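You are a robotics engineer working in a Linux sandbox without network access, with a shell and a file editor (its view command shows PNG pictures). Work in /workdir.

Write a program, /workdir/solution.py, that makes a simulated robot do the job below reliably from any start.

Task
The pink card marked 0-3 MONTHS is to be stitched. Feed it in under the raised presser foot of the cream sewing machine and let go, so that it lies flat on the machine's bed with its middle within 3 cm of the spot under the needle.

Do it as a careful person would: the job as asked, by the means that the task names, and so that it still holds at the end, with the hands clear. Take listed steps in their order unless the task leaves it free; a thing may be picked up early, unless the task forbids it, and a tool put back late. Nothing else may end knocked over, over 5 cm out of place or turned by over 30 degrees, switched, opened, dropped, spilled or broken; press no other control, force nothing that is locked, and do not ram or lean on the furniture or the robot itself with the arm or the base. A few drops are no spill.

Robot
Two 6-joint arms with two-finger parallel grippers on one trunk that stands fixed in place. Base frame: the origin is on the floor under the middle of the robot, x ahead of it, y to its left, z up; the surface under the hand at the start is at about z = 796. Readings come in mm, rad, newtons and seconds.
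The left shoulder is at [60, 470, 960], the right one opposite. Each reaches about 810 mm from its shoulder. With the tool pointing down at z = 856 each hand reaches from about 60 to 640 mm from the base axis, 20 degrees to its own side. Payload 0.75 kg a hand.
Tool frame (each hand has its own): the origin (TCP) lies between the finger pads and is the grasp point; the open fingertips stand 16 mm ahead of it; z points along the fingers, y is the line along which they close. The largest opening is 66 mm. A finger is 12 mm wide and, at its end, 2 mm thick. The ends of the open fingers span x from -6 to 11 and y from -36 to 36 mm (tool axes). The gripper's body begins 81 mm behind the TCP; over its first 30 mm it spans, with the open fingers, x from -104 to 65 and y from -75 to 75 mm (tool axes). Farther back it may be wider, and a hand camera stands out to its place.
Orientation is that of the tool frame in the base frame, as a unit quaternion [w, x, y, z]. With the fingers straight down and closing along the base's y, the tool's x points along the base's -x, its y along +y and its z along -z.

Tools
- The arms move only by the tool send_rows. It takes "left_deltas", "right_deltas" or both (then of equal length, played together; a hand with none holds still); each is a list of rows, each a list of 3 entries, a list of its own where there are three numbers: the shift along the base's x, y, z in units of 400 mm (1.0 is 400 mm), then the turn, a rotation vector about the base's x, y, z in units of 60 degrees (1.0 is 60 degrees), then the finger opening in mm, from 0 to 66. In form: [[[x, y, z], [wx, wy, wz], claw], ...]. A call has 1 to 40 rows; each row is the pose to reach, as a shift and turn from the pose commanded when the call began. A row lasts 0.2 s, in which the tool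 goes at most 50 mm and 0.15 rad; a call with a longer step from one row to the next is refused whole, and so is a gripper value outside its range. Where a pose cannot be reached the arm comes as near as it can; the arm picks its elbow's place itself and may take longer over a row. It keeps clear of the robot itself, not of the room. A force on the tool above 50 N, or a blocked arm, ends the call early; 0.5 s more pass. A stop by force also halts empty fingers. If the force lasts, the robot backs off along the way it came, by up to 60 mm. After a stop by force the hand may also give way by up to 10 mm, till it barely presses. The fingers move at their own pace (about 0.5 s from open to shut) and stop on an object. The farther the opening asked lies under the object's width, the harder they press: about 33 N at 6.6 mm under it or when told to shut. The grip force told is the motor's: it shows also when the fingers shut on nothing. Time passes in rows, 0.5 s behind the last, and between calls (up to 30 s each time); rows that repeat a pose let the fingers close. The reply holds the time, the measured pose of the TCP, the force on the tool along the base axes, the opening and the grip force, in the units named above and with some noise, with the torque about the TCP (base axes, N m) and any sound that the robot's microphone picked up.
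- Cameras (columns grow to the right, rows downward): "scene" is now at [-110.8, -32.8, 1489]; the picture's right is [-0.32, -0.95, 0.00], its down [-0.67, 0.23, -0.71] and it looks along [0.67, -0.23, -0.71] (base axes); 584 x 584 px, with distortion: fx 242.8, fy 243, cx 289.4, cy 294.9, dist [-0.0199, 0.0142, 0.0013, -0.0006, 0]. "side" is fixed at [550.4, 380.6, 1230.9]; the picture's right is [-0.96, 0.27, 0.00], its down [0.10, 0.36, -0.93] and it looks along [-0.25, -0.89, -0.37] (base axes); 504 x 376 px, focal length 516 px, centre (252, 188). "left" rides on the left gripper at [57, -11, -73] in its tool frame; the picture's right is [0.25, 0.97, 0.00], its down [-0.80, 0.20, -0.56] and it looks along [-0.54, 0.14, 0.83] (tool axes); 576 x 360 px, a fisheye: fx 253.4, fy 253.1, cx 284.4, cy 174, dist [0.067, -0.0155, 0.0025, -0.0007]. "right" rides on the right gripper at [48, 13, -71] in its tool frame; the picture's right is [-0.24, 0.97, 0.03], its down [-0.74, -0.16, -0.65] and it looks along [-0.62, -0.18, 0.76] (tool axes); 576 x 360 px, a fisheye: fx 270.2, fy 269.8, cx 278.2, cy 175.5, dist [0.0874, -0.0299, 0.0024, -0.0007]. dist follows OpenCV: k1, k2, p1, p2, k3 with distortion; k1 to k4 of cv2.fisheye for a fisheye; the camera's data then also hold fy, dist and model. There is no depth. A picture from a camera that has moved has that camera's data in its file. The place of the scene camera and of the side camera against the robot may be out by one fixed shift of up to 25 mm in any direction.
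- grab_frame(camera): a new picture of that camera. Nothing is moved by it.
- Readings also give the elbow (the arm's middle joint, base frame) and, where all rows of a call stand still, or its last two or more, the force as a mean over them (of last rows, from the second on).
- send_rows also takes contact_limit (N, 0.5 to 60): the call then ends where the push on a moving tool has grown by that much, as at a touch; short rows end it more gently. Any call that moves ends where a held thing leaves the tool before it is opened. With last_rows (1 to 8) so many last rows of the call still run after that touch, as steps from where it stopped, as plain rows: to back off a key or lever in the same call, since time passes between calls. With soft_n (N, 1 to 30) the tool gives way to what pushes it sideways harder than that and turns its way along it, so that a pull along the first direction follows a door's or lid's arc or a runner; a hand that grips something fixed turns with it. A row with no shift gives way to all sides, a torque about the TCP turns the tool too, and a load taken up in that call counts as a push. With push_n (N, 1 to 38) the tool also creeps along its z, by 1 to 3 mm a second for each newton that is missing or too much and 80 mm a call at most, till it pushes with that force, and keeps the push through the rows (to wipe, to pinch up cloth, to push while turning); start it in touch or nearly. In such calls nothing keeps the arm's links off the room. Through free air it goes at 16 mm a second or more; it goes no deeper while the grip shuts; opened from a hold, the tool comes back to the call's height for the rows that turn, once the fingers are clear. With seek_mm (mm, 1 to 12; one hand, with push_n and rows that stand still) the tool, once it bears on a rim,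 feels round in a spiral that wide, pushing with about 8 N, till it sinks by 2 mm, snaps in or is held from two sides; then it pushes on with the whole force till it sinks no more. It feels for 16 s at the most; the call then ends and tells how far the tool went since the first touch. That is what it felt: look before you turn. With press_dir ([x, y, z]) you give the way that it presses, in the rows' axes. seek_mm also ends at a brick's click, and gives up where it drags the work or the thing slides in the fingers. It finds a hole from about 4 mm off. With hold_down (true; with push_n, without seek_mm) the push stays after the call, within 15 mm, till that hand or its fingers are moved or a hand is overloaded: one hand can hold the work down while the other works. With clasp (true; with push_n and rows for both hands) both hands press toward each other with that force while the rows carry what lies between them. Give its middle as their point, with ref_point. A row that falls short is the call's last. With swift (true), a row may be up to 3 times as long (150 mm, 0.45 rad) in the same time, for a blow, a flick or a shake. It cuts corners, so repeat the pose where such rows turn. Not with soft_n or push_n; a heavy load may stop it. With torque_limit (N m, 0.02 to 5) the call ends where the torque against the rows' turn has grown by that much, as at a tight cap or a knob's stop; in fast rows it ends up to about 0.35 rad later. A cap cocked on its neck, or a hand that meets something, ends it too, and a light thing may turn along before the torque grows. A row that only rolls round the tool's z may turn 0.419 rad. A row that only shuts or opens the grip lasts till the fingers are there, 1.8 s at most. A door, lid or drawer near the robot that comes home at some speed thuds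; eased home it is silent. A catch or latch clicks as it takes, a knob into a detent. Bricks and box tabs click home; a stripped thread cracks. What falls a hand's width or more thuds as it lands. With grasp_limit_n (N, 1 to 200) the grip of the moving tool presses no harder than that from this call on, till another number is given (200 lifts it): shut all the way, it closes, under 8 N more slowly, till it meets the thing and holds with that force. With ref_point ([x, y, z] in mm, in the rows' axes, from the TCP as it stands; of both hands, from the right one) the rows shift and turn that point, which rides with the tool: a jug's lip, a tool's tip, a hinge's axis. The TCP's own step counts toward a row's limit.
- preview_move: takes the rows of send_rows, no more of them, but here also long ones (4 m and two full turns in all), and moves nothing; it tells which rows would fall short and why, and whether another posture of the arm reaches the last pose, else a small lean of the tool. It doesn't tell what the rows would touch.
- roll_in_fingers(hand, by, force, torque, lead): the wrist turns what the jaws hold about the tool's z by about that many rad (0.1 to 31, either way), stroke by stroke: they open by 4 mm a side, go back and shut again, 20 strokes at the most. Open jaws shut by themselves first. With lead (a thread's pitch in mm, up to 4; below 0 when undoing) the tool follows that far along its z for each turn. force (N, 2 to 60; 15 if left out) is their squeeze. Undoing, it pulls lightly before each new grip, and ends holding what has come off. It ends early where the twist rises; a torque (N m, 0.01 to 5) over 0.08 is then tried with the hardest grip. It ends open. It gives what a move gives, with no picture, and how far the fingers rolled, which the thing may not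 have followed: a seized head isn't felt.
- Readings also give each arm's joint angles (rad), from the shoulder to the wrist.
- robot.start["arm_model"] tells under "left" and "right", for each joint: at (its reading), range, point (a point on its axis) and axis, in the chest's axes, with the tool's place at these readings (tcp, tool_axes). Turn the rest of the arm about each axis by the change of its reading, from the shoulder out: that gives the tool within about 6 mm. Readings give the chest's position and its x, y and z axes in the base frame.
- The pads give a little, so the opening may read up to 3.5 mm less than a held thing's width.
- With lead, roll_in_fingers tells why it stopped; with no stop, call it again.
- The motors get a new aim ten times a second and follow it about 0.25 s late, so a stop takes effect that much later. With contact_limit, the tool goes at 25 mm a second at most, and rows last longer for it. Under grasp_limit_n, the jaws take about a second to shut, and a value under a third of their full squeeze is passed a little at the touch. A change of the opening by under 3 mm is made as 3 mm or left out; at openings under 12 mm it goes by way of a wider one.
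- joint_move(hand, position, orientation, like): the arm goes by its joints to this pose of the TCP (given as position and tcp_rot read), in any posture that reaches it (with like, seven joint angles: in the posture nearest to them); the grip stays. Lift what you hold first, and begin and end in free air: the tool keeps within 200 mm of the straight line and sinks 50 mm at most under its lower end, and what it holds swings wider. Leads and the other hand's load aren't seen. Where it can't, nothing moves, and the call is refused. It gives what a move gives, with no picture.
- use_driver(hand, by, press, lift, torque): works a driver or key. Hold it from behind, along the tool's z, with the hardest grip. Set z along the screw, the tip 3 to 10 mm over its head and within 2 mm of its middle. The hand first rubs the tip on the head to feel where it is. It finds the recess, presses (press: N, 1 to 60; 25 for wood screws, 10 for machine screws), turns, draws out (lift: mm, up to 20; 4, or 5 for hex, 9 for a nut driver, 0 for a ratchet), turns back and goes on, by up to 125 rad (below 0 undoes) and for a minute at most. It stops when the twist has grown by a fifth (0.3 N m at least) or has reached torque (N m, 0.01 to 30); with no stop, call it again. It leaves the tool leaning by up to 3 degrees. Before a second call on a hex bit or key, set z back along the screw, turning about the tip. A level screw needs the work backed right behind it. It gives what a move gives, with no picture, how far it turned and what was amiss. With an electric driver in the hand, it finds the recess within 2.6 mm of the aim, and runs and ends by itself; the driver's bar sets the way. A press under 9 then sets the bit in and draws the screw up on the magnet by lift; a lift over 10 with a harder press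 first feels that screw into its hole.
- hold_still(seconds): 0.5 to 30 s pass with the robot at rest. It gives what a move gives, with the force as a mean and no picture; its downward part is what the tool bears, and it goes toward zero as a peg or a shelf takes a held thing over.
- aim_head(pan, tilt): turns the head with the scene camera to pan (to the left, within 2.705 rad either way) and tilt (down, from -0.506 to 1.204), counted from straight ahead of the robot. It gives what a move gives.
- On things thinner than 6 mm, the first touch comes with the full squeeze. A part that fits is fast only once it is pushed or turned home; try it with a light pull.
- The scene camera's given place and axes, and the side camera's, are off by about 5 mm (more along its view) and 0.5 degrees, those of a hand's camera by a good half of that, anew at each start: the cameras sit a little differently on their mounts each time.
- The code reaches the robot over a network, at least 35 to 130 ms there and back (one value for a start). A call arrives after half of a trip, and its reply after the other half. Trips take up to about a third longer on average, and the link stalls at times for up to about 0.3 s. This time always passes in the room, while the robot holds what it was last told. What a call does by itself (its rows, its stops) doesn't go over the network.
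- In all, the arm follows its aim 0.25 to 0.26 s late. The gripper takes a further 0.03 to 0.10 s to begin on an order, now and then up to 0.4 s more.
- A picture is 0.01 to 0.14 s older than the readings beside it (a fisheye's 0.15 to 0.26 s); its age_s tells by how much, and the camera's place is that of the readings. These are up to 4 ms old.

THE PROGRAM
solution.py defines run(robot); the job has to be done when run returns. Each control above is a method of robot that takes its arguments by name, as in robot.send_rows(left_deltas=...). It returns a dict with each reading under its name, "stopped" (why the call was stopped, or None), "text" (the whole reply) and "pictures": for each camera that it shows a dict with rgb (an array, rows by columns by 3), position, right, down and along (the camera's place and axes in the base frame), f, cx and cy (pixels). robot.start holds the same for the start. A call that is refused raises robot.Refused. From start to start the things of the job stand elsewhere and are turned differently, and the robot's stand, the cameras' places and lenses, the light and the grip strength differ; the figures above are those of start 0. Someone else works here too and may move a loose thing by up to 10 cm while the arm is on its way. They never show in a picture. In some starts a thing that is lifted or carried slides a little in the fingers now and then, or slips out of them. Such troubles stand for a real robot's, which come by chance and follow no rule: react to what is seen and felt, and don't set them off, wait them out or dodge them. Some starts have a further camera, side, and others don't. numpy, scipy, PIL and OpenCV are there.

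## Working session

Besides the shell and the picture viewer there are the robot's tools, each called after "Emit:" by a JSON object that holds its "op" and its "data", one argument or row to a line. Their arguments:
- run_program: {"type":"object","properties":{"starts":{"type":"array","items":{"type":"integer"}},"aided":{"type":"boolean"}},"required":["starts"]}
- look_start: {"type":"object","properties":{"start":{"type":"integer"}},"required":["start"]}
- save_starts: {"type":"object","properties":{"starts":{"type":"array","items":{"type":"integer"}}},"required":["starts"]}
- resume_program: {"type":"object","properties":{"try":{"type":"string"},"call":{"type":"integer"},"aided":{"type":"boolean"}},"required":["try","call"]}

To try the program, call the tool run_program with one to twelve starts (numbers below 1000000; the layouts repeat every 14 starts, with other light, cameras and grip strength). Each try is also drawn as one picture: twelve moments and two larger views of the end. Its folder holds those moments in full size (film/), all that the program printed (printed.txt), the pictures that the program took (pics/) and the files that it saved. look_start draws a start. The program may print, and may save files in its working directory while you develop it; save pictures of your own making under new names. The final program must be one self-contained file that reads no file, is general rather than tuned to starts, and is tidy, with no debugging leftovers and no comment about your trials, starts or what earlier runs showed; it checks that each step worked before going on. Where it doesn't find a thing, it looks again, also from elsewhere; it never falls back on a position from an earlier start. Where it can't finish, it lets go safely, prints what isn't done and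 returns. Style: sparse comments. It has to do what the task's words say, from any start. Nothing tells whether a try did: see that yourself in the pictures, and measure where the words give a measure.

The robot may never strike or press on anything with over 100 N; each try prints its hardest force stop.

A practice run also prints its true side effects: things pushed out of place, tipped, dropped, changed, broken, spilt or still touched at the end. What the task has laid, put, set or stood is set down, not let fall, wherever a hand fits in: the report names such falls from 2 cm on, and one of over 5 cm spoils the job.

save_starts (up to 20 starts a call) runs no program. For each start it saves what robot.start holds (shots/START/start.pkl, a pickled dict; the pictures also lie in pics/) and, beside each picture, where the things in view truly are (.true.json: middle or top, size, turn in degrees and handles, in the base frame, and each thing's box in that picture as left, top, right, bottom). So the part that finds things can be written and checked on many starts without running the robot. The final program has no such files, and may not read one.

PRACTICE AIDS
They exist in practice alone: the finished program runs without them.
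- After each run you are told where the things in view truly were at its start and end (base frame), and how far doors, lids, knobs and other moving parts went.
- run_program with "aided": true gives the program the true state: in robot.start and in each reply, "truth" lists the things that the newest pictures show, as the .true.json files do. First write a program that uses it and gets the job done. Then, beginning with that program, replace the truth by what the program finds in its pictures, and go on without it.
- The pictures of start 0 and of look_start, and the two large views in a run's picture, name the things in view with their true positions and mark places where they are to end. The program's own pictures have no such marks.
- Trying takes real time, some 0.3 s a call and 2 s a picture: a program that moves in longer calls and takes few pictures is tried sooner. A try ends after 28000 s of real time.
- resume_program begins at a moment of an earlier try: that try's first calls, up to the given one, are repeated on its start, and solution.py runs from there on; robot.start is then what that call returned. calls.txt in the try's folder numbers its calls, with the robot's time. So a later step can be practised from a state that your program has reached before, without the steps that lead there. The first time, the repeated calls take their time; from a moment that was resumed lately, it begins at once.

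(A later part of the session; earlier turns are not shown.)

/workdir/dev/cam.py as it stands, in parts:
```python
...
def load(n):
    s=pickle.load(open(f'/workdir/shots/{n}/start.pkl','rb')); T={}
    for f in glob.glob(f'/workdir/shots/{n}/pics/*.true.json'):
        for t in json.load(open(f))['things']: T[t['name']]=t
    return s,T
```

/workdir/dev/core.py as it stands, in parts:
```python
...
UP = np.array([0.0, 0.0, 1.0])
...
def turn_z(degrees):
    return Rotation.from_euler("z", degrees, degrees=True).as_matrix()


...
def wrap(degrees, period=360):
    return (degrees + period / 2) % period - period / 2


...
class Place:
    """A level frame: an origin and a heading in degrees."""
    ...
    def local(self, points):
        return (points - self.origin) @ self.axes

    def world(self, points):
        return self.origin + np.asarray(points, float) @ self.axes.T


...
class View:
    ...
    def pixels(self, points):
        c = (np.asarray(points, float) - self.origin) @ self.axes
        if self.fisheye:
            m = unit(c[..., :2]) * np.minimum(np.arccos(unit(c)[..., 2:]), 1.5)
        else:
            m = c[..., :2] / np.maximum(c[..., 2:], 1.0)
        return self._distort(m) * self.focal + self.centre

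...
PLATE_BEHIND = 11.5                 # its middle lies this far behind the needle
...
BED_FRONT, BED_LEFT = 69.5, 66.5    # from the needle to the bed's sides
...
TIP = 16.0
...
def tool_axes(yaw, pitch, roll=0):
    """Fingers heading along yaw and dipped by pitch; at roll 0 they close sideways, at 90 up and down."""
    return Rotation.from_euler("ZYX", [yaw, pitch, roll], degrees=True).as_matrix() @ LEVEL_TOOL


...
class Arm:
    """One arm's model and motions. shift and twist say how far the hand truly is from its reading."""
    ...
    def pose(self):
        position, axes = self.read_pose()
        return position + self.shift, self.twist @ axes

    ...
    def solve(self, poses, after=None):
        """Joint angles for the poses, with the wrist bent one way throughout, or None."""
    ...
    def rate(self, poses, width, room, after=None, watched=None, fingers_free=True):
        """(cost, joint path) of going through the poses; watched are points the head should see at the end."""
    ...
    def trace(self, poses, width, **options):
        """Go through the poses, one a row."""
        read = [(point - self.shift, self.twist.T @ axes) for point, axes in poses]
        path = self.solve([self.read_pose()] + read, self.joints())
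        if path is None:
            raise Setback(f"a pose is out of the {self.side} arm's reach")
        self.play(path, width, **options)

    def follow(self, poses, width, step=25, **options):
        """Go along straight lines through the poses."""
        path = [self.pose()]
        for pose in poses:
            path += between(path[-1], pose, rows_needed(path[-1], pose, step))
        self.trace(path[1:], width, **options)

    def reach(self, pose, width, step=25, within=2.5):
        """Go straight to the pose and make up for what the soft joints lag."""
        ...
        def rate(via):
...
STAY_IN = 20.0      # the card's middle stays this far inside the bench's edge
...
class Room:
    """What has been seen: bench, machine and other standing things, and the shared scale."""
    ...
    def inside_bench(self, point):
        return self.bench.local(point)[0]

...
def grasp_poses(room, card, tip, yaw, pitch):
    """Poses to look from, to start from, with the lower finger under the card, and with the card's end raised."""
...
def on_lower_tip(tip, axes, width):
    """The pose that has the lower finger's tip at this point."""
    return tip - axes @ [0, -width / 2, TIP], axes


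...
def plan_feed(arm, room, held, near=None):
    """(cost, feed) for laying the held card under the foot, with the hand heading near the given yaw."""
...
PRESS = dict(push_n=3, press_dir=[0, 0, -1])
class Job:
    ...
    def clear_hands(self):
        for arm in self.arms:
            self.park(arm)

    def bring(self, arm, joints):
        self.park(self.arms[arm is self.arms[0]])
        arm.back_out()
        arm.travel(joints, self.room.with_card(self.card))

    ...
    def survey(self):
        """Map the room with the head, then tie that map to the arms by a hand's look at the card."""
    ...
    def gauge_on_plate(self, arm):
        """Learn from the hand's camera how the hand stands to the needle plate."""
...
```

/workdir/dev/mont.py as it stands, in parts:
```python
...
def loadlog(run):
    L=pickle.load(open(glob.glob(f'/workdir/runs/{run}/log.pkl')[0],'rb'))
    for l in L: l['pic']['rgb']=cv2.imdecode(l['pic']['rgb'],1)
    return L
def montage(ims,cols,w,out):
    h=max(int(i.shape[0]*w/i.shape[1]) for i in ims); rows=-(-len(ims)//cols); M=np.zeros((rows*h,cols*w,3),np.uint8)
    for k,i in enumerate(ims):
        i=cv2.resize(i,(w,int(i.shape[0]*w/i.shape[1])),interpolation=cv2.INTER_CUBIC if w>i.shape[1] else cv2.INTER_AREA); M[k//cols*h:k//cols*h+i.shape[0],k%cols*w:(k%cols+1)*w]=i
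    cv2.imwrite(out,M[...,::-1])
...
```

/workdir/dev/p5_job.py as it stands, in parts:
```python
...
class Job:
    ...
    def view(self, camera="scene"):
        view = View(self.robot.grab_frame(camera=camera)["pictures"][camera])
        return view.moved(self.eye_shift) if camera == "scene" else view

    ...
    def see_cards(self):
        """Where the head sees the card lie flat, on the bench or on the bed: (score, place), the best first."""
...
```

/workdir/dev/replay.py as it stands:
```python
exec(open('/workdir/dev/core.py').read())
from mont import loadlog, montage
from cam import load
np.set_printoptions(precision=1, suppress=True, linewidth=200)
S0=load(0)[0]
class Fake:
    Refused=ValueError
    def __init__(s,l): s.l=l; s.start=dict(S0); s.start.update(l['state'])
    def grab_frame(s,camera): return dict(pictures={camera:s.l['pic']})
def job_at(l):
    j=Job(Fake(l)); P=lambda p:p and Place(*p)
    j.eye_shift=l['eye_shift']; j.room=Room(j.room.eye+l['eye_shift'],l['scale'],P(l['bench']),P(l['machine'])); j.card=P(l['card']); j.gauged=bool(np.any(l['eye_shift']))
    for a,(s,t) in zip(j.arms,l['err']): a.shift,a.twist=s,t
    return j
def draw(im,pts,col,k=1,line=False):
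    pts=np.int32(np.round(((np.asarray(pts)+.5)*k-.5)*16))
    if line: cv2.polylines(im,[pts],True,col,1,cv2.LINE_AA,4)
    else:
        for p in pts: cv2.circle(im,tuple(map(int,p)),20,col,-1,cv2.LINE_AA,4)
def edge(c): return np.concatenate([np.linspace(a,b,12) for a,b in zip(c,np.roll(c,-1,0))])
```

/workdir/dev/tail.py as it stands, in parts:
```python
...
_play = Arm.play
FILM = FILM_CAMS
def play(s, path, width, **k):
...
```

View /workdir/m1.png

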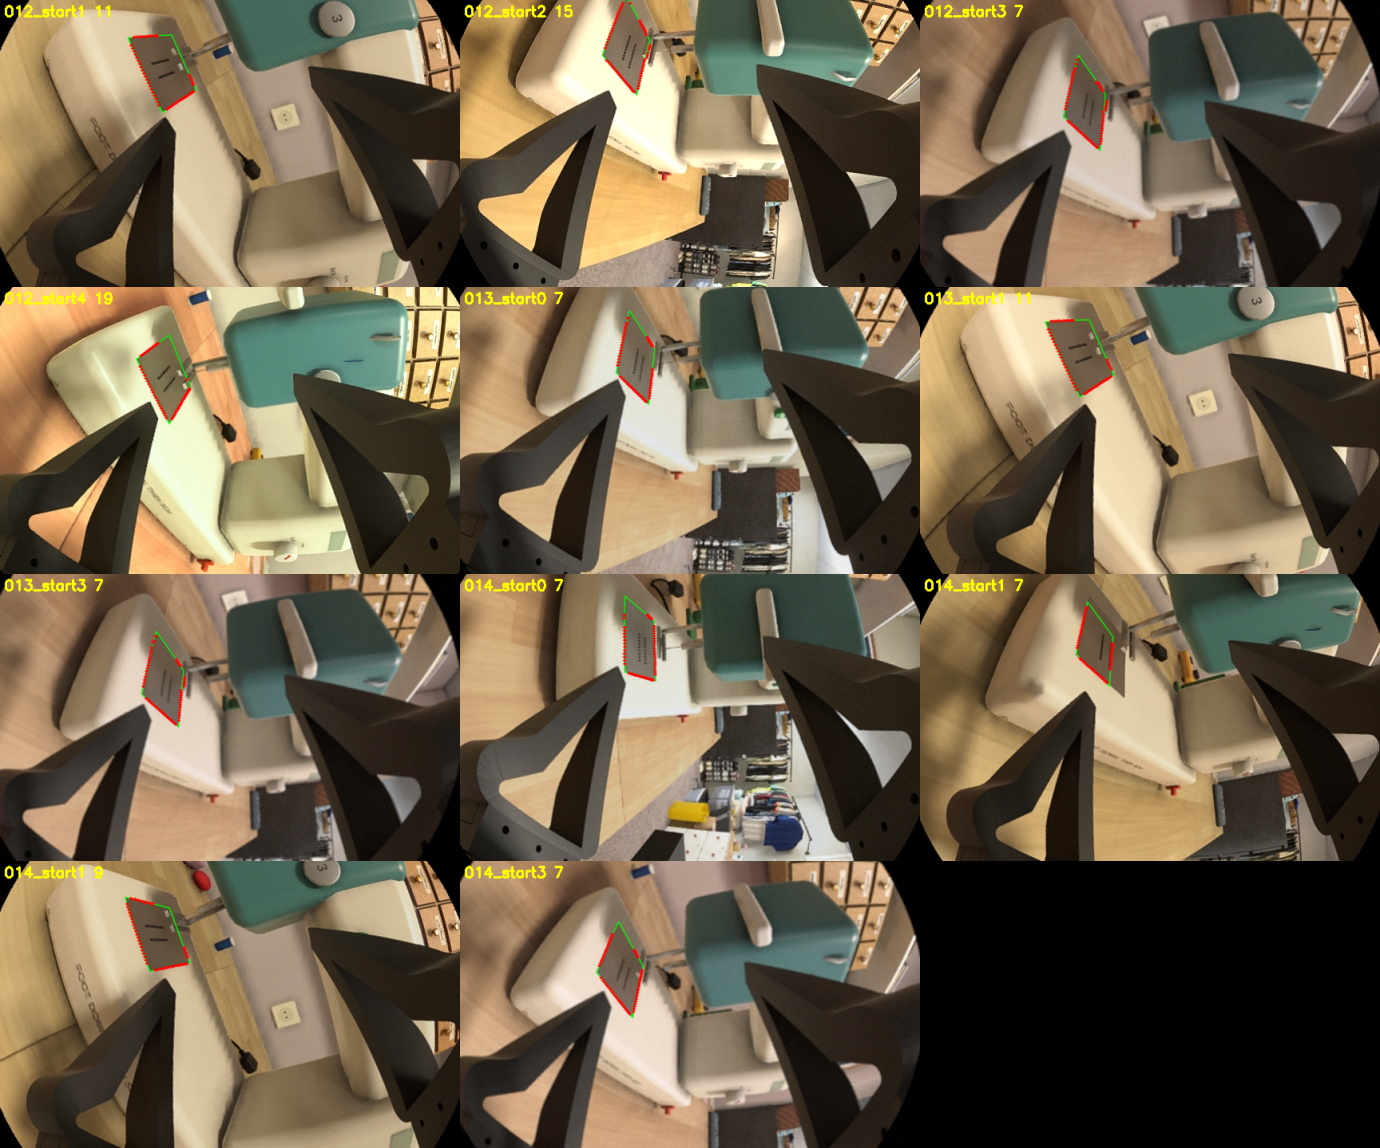

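```bash
cd /workdir/dev; cat core.py tail.py | sed 's/FILM_CAMS/[]/' > ../solution.py; cat >> ../solution.py <<'EOF'

def _run(robot):
    job = Job(robot); job.clear_hands(); job.survey(); arm, room = job.arms[0], job.room
    M = room.machine; yaw = M.yaw - 0; ahead = turn_z(yaw)[:, 0]
    ax = tool_axes(yaw, 10, 90)
    look = M.world([PLATE_BEHIND * room.scale, 0, 82]) - ahead * 125 * room.scale + 14 * ax[:, 0]
    job.bring(arm, arm.solve([(look, ax)])[0])
    arm.shift, arm.twist = job.gauge_on_plate(arm)
    for inside, pitch in [(45, 8), (45, 15), (45, 22), (45, 30), (45, 38), (45, 45), (30, 8), (15, 8), (30, 15), (15, 30)]:
        ax = tool_axes(yaw - 15, pitch, 90); tip = M.world([-BED_FRONT * room.scale + inside, 25, 0])
        try:
            arm.reach(on_lower_tip(tip + 25 * UP, ax, 0), 0, step=10)
            for i in range(4): arm.trace([arm.pose()] * 6, 0, **PRESS)
            p, a = arm.pose(); print('T', inside, pitch, M.local(p + TIP * a[:, 2]), '%.1f' % np.degrees(np.arcsin(-a[2, 2])), ';')
            arm.follow([(p + 25 * UP, a)], 0)
        except Setback as e: print(e)
EOF
cat > t_plan.py <<'EOF'
import sys,time
exec(open('core.py').read())
from cam import load
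def setup(n):
    s,T=load(n);b=T['sewing machine bed'];sc=b['size'][0]/160.7;c=T['store card']
    M=Place(Place(b['top'],b['yaw']+90).world(np.array([-1.6,18.8,0])*sc),b['yaw']+90)
    B=Place(M.world(np.array([-227,0,-65.8])*sc),M.yaw)
    room=Room(s['pictures']['scene']['position'],sc,B,M,[Place(M.world(np.array([88,245,-65.8])*sc),0)])
    return room,[Arm(None,h,s) for h in('right','left')],Place(c['centre'],wrap(c['yaw'],180))
if __name__=='__main__':
  for n in map(int,sys.argv[1:]):
    room,arms,card=setup(n);B,M=room.bench,room.machine;arm=arms[0];t=time.time()
    out=STAY_IN-room.inside_bench(card.origin)
    best={}
    for d in (-80,0,80,160,240):
        c=Place(card.origin+B.axes@[out,d,0],card.yaw);o=[]
        for turn,pitch in itertools.product(range(-40,71,10),(10,15,20,26,33)):
            tip=c.origin+B.axes@[-35,0,0]
            cost,q=arm.rate(grasp_poses(room,c,tip,B.yaw+turn,pitch)[:-1],66,room)
            if q is not None: o.append((round(cost+(pitch-10)/8+(turn/50)**2,1),turn,pitch))
        best[d]=min(o,default=None)
    F=[(y,round(plan_feed(arm,room,Place([35*room.scale,0,0],0),near=y)[0],1)) for y in (-70,-20,30)]
    f=plan_feed(arm,room,Place([35*room.scale,0,0],0))
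    print(n,B.origin.round(),'v',round(B.local(card.origin)[1]),[tuple(map(float,b)) if b else None for b in best.values()],'feed',round(f[0],1),f[1] and f[1]['yaw'])
EOF
for a in "0 1 2 3 4 5 6" "7 8 9 10 11 12 13"; do python t_plan.py $a > "/tmp/o$a" & done; wait; cat /tmp/o0* /tmp/o7*
```

```text
0 [ 276. -416.  796.] v 243 [None, None, (12.6, 70.0, 33.0), (8.3, 70.0, 33.0), (6.2, 70.0, 26.0)] feed 6.3 -20
1 [ 572. -473.  840.] v 202 [(0.0, 0.0, 10.0), (0.3, 20.0, 10.0), (1.3, 40.0, 10.0), (3.9, 50.0, 15.0), (10.0, 70.0, 15.0)] feed 2.9 20
2 [ 268. -436.  806.] v 239 [None, None, None, (5.0, 70.0, 33.0), (3.6, 70.0, 20.0)] feed 8.3 -30
3 [ 303. -400.  908.] v 192 [(2.1, -30.0, 10.0), (0.9, 0.0, 10.0), (0.0, 10.0, 10.0), (0.0, 10.0, 10.0), (0.1, 10.0, 10.0)] feed 6.9 -20
4 [ 358. -267.  803.] v 298 [(3.7, 50.0, 26.0), (3.3, 60.0, 20.0), (4.5, 60.0, 20.0), (5.6, 60.0, 20.0), None] feed 1.9 0
5 [ 373. -110.  890.] v 228 [(0.4, 30.0, 10.0), (0.8, 30.0, 10.0), (1.7, 30.0, 10.0), None, None] feed 1.7 10
6 [ 236. -151.  919.] v 144 [(2.6, 30.0, 26.0), (1.3, 40.0, 15.0), (0.6, 40.0, 10.0), (0.7, 40.0, 10.0), (1.6, 40.0, 10.0)] feed 1.2 0
7 [ 326. -322.  909.] v 260 [(0.1, 0.0, 10.0), (0.0, 10.0, 10.0), (0.0, 10.0, 10.0), (0.4, 20.0, 10.0), (1.2, 20.0, 10.0)] feed 3.1 0
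8 [ 295. -241.  800.] v 206 [None, (6.3, 70.0, 33.0), (6.6, 70.0, 26.0), (7.3, 70.0, 26.0), (8.3, 70.0, 20.0)] feed 2.1 0
9 [ 387. -455.  834.] v 186 [(2.0, -40.0, 20.0), (1.5, -20.0, 20.0), (1.5, -20.0, 20.0), (1.5, 20.0, 20.0), (1.0, 30.0, 15.0)] feed 3.9 20
10 [ 240. -246.  932.] v 206 [(2.9, 10.0, 33.0), (1.4, 40.0, 15.0), (0.6, 40.0, 10.0), (0.6, 40.0, 10.0), (1.3, 30.0, 10.0)] feed 1.8 0
11 [ 372. -622.  924.] v 253 [(4.6, 50.0, 15.0), (3.4, -40.0, 10.0), (2.0, -30.0, 10.0), (0.8, -10.0, 10.0), (0.0, 0.0, 10.0)] feed 1.4 0
12 [ 306. -205.  831.] v 179 [(6.4, 70.0, 33.0), (4.4, 70.0, 20.0), (3.2, 70.0, 20.0), (4.1, 70.0, 20.0), (5.2, 70.0, 15.0)] feed 1.3 0
13 [ 490. -449.  811.] v 231 [(1.1, -10.0, 15.0), (1.4, 0.0, 15.0), (1.9, 20.0, 20.0), (3.7, 30.0, 20.0), (4.5, 0.0, 10.0)] feed 1.9 10
```

Emit:
{"op": "run_program", "data": {
  "starts": [3],
  "aided": true
}}

```text
start 3: the program ran to its end; ended at 126 s after 78 calls; force stops 0; side effects: sewer lever was changed; picture: runs/015_start3/film.png
truly, at the start (base frame, mm): store card middle [375.0, -211.0, 909.0], turned 178.0 degrees; sewing machine bed top [555.0, -430.0, 981.0], turned -92.0 degrees; blue bib middle [467.0, 459.0, 908.0], its own corners [[542.0, 534.0, 908.0], [408.0, 541.0, 908.0], [395.0, 387.0, 908.0], [529.0, 380.0, 909.0]], 100% lying open; sewing machine sew button middle [513.0, -481.0, 1140.0], slid to -0.0 (shut 0.0, open 3.0); sewing machine foot lever middle [541.0, -356.0, 1117.0], turned to 0.1 degrees (shut 0.0, open 50.0); sewing machine needle bar middle [554.0, -409.0, 1053.0], slid to 1.0 (shut 0.0, open 28.0); yarn winder crank middle [643.0, 492.0, 970.0], turned to -0.0 degrees (shut 0.0, open 360.0); sewing machine presser foot middle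 [569.0, -410.0, 1027.0], slid to 0.0 (shut 0.0, open 24.0); denim patch middle [460.0, 250.0, 909.0], its own corners [[529.0, 310.0, 908.0], [406.0, 315.0, 913.0], [392.0, 193.0, 908.0], [516.0, 186.0, 908.0]], 100% lying open; sewing machine middle [562.0, -535.0, 1071.0], turned -92.0 degrees; sewing machine stitch dial middle [472.0, -671.0, 1075.0], turned to 0.0 degrees (shut 0.0, open 120.0); yarn winder cone middle [744.0, 516.0, 1003.0], turned to -0.0 degrees (shut 0.0, open 360.0); sewing machine power switch middle [459.0, -699.0, 937.0], slid to -0.0 (shut 0.0, open 15.0); fabric shaver power switch middle [639.0, -210.0, 996.0], slid to -0.0 (shut 0.0, open 15.0); bag strap middle [738.0, 323.0, 909.0], turned 178.0 degrees
truly, at the end (base frame, mm): store card middle [375.0, -211.0, 909.0], turned 178.0 degrees; sewing machine bed top [563.0, -428.0, 981.0], turned -94.0 degrees; sewing machine needle bar middle [563.0, -407.0, 1053.0], slid to 1.4 (shut 0.0, open 28.0); sewing machine presser foot middle [578.0, -408.0, 1021.0], slid to 6.2 (shut 0.0, open 24.0); sewing machine foot lever middle [552.0, -354.0, 1111.0], turned to 13.1 degrees (shut 0.0, open 50.0); sewing machine sew button middle [519.0, -478.0, 1140.0], slid to -0.0 (shut 0.0, open 3.0); sewing machine middle [567.0, -534.0, 1071.0], turned -94.0 degrees; fabric shaver power switch middle [639.0, -210.0, 996.0], slid to -0.0 (shut 0.0, open 15.0); fabric shaver middle [663.0, -196.0, 978.0], turned -61.0 degrees; sewing machine stitch dial middle [473.0, -666.0, 1075.0], turned to 0.0 degrees (shut 0.0, open 120.0); sewing machine cord middle [727.0, -647.0, 924.0]; bobbin middle [733.0, -55.0, 913.0], turned 165.0 degrees; blue bib middle [467.0, 459.0, 908.0], its own corners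 [[542.0, 534.0, 908.0], [408.0, 541.0, 908.0], [395.0, 387.0, 908.0], [529.0, 380.0, 909.0]], 100% lying open; bobbin middle [662.0, 28.0, 913.0], turned -125.0 degrees; bobbin middle [721.0, 1.0, 913.0], turned 135.0 degrees
truly, parts that move: sewing machine sew button slides from 0 (shut) to 3 (open) mm: -0 at the start, -0 to -0 on the way, -0 at the end; sewing machine foot lever turns from 0 (shut) to 50 (open) degrees: 0.1 at the start, -0 to 13.1 on the way, 13.1 at the end; sewing machine needle bar slides from 0 (shut) to 28 (open) mm: 1 at the start, 1 to 1.6 on the way, 1.4 at the end; yarn winder crank turns from 0 (shut) to 360 (open) degrees: -0 at the start, -0 to -0 on the way, -0 at the end; sewing machine presser foot slides from 0 (shut) to 24 (open) mm: 0 at the start, 0 to 6.2 on the way, 6.2 at the end; sewing machine stitch dial turns from 0 (shut) to 120 (open) degrees: 0 at the start, 0 to 0 on the way, 0 at the end; yarn winder cone turns from 0 (shut) to 360 (open) degrees: -0 at the start, -0 to -0 on the way, -0 at the end; sewing machine power switch slides from 0 (shut) to 15 (open) mm: -0 at the start, -0 to -0 on the way, -0 at the end
T 45 8 [-29.4  27.3   9.5] 6.9 ; T 45 15 [-30.8  26.4   2.9] 13.1 ; T 45 22 [-31.3  26.1  -3.6] 20.1 ; T 45 30 [-32.7  24.7   3.5] 28.4 ; T 45 38 [-30.3  22.9  28.8] 37.8 ; T 45 45 [-31.3  27.7  23.1] 44.9 ; T 30 8 [-48.4  25.2   4.1] 7.3 ; T 15 8 [-64.8  24.   -0.1] 7.1 ; T 30 15 [-45.2  26.6   0.1] 13.3 ; T 15 30 [-61.7  26.6  -1.6] 28.9 ;
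```

```bash
cd /workdir; sed -n '/T 45 15/,/T 45 45/p' runs/015_start3/trace.txt | cut -c1-150
```

```text
T 45 15 [-30.8  26.4   2.9] 13.1 ;
   #26 t46.1 r follow n1 [ 0. -0. 25.] miss [ -3.9  -2.8 -21.2] at [ 507.1 -378.9  996.1] w 0.0 F [-2.  0. -9.] 
   #27 t47.5 r reach n3 [ 2.5  1.4 20.6] miss [-0.2  0.1  0.9] at [ 509.4 -377.4 1017.6] w 0.0 F [ -2.   1. -10.] 
   #28 t49.2 r trace n6 [-0.  0. -0.] miss [1.1 0.9 1.3] at [ 510.5 -376.5 1018.9] w 0.0 F [3. 4. 5.] 
   #29 t51.1 r trace n6 [0. 0. 0.] miss [ -0.2  -0.4 -12. ] at [ 510.3 -376.9 1006.9] w 0.0 F [2. 3. 6.] 
   #30 t52.9 r trace n6 [-0.  0. -0.] miss [  0.1   0.1 -14.2] at [ 510.4 -376.8  992.7] w 0.0 F [3. 3. 6.] 
   #31 t54.7 r trace n6 [-0.  0.  0.] miss [ 0.7  0.2 -5.1] at [ 511.1 -376.6  987.6] w 0.0 F [-0.  2.  9.] 
T 45 22 [-31.3  26.1  -3.6] 20.1 ;
   #32 t55.5 r follow n1 [-0.  0. 25.] miss [ -2.8  -2.4 -22.6] at [ 508.3 -379.   990. ] w 0.0 F [-2.  0. -9.] 
   #33 t56.7 r reach n3 [ 2.3  1.2 28.7] miss [-1.5  1.2  0.1] at [ 509.1 -376.6 1018.8] w 0.0 F [-1. -1. -9.] 
   #34 t58.5 r trace n6 [0. 0. 0.] miss [ 1.2 -1.   0.2] at [ 510.3 -377.6 1019. ] w 0.0 F [6. 6. 5.] 
   #35 t60.3 r trace n6 [0. 0. 0.] miss [-0.2 -0.4 -9.3] at [ 510.1 -378.  1009.7] w 0.0 F [3. 2. 7.] 
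   #36 t62.1 r trace n6 [ 0.  0. -0.] miss [ 0.1 -0.1 -6.3] at [ 510.2 -378.1 1003.4] w 0.0 F [2. 2. 7.] 
   #37 t63.9 r trace n6 [0. 0. 0.] miss [ 0.4  0.  -6.6] at [ 510.6 -378.1  996.8] w 0.0 F [1. 3. 5.] 
T 45 30 [-32.7  24.7   3.5] 28.4 ;
   #38 t64.7 r follow n1 [-0. -0. 25.] miss [ -2.3   0.  -18.4] at [ 508.3 -378.1 1003.4] w 0.0 F [-1. -1. -8.] 
   #39 t65.7 r reach n2 [ 3.5 -0.  17.2] miss [-6.3  8.5 -7.3] at [ 505.5 -369.6 1013.3] w 0.0 F [-13.   4. -17.] 
   #40 t66.7 r reach n2 [ 6.3 -8.5  7.3] miss [ 4.3 -8.4  7.5] at [ 516.1 -386.5 1028.1] w 0.0 F [-2.  0. -8.] 
   #41 t68.1 r reach n4 [-4.3  8.4 -7.5] miss [ 2.7 -2.9  4.5] at [ 514.5 -381.  1025.1] w 0.0 F [ 1. -1.  9.] 
   #42 t69.9 r trace n6 [ 0. -0. -0.] miss [-0.3  0.6 -0.7] at [ 514.2 -380.4 1024.4] w 0.0 F [ 1. -1. 10.] 
   #43 t71.7 r trace n6 [0. 0. 0.] miss [ 0.1  0.2 -0.1] at [ 514.3 -380.2 1024.3] w 0.0 F [ 0. -0. 10.] 
   #44 t73.5 r trace n6 [0. 0. 0.] miss [-0. -0.  0.] at [ 514.3 -380.2 1024.3] w 0.0 F [ 0. -0.  8.] 
   #45 t75.4 r trace n6 [0. 0. 0.] miss [-0. -0.  0.] at [ 514.3 -380.2 1024.3] w 0.0 F [-0.  0.  9.] 
T 45 38 [-30.3  22.9  28.8] 37.8 ;
   #46 t76.4 r follow n2 [ 0.  0. 25.] miss [-0.4  3.  -6.4] at [ 513.9 -377.2 1042.9] w 0.0 F [ -2.  -1. -11.] 
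   #47 t77.8 r reach n4 [ -0.9  -1.3 -20.9] miss [-0.5  2.2  7.6] at [ 512.5 -376.3 1029.6] w 0.0 F [-21.  -5.  -2.] 
   #48 t78.6 r reach n1 [ 0.5 -2.2 -7.6] miss [-0.2  1.3 -0.6] at [ 512.8 -377.2 1021.4] w 0.0 F [-16.  -1.  -0.] 
   #49 t80.4 r trace n6 [0. 0. 0.] miss [ 1.9  1.3 -1.3] at [ 514.7 -375.9 1020.1] w 0.0 F [-8.  5. 11.] 
   #50 t82.2 r trace n6 [ 0. -0.  0.] miss [ 0.  0. -0.] at [ 514.7 -375.9 1020.1] w 0.0 F [-9.  5. 10.] 
   #51 t84.0 r trace n6 [ 0. -0.  0.] miss [ 0.  0. -0.] at [ 514.7 -375.9 1020.1] w 0.0 F [-10.   4.  10.] 
   #52 t85.8 r trace n6 [ 0. -0.  0.] miss [ 0.  0. -0.] at [ 514.7 -375.9 1020.1] w 0.0 F [-8.  5. 11.] 
T 45 45 [-31.3  27.7  23.1] 44.9 ;
```

```bash
cd /workdir/dev; grep -n -B8 "has been moved" ../runs/013_start0/trace.txt | cut -c1-170; python - <<'EOF'
exec(open('replay.py').read())
L=loadlog('013_start0')
ims=[]
for i,l in enumerate(L):
    if l['by']=='see_cards' and i>10:
        j=job_at(l); print(i,j.card.origin,j.card.yaw,[(round(s,2),c.origin.round().tolist(),round(c.yaw)) for s,c in j.see_cards()][:5])
        u,v=j.view().pixels(j.card.origin)
        ims.append(cv2.resize(cv2.getRectSubPix(l['pic']['rgb'],(96,72),(float(u),float(v))),(480,360),interpolation=cv2.INTER_CUBIC))
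montage(ims,3,400,'/workdir/m1.png')
EOF
```

```text
74-  plan_slide 1.2s {arm=right press=([ 427.  -402.2  853.8] R[-3.1 45.  90. ]) width=66 shift=[  3.5 -18.6  -0. ] joints=[ 0.5 -0.3  2.6  2.  -0.5 -0.1]}
75-   #46 t106.9 r travel n24 [189.1 302.9 -97.1] miss [-3.   1.1  0.9] at [ 415.2 -326.5 1134.8] w 66.0 F [ 2. -2.  2.] 
76-   #47 joint_move [0.45, -0.41, 0.0, 2.48, 1.81, -0.22, -0.07]
77-   #48 t109.5 r travel n4 [-36.5 -29.4 -81.3] miss [ 0.3  1.9 -0.3] at [ 371.3 -375.2  936.2] w 66.0 F [ 2. -2.  4.] 
78-   #49 pic right [12] ([493.0, -401.0, 863.0], 74.0, 0)
79-  gauge_on_card 8 O([-0.4  9.9  1.1 -0.2 -0.9  2. ] sc0.72 [0.9 1.  1.  0. ])
80-   #50 pic scene [13] ([493.0, -401.0, 863.0], 74.0, 0)
81-  see 12 ((0.675 P([ 495.3 -380.6  864.6] 74.5)))
82:Setback: the card has been moved.
11 [ 496.8 -396.7  863.4] -108.59386769921502 [(np.float64(1.0), [493.0, -392.0, 865.0], 75), (np.float64(1.0), [493.0, -392.0, 865.0], -105), (np.float64(1.0), [492.0, -392.0, 865.0], 74), (np.float64(1.0), [492.0, -392.0, 865.0], -106), (np.float64(1.0), [490.0, -392.0, 865.0], 75)]
13 [ 492.5 -392.2  864.6] 74.53633729625159 [(np.float64(0.68), [495.0, -381.0, 865.0], 74), (np.float64(0.68), [493.0, -380.0, 865.0], 69), (np.float64(0.68), [493.0, -380.0, 865.0], 69), (np.float64(0.68), [491.0, -380.0, 865.0], 70), (np.float64(0.68), [491.0, -380.0, 865.0], 70)]
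14 [ 495.3 -380.6  864.6] 74.45201350680728 [(np.float64(1.0), [492.0, -392.0, 865.0], 74), (np.float64(1.0), [492.0, -392.0, 865.0], 74), (np.float64(1.0), [491.0, -392.0, 865.0], 74), (np.float64(1.0), [491.0, -392.0, 865.0], 74), (np.float64(1.0), [490.0, -392.0, 865.0], 75)]
16 [ 492.3 -392.3  864.6] 73.82750373517268 [(np.float64(0.75), [493.0, -382.0, 865.0], 71), (np.float64(0.75), [493.0, -382.0, 865.0], 71), (np.float64(0.72), [492.0, -383.0, 865.0], 71), (np.float64(0.72), [492.0, -383.0, 865.0], 71), (np.float64(0.68), [491.0, -383.0, 865.0], 71)]
17 [ 492.3 -392.3  864.6] 73.82750373517268 [(np.float64(0.62), [496.0, -394.0, 865.0], 80), (np.float64(0.62), [496.0, -394.0, 865.0], 79), (np.float64(0.6), [491.0, -392.0, 865.0], 73), (np.float64(0.6), [491.0, -392.0, 865.0], 73), (np.float64(0.55), [489.0, -391.0, 865.0], 72)]
18 [ 495.4 -403.6  864.6] 73.82750373517268 [(np.float64(1.0), [497.0, -406.0, 865.0], 78), (np.float64(1.0), [497.0, -406.0, 865.0], 78), (np.float64(1.0), [495.0, -407.0, 865.0], 78), (np.float64(1.0), [495.0, -407.0, 865.0], 78), (np.float64(1.0), [496.0, -407.0, 865.0], 77)]
```

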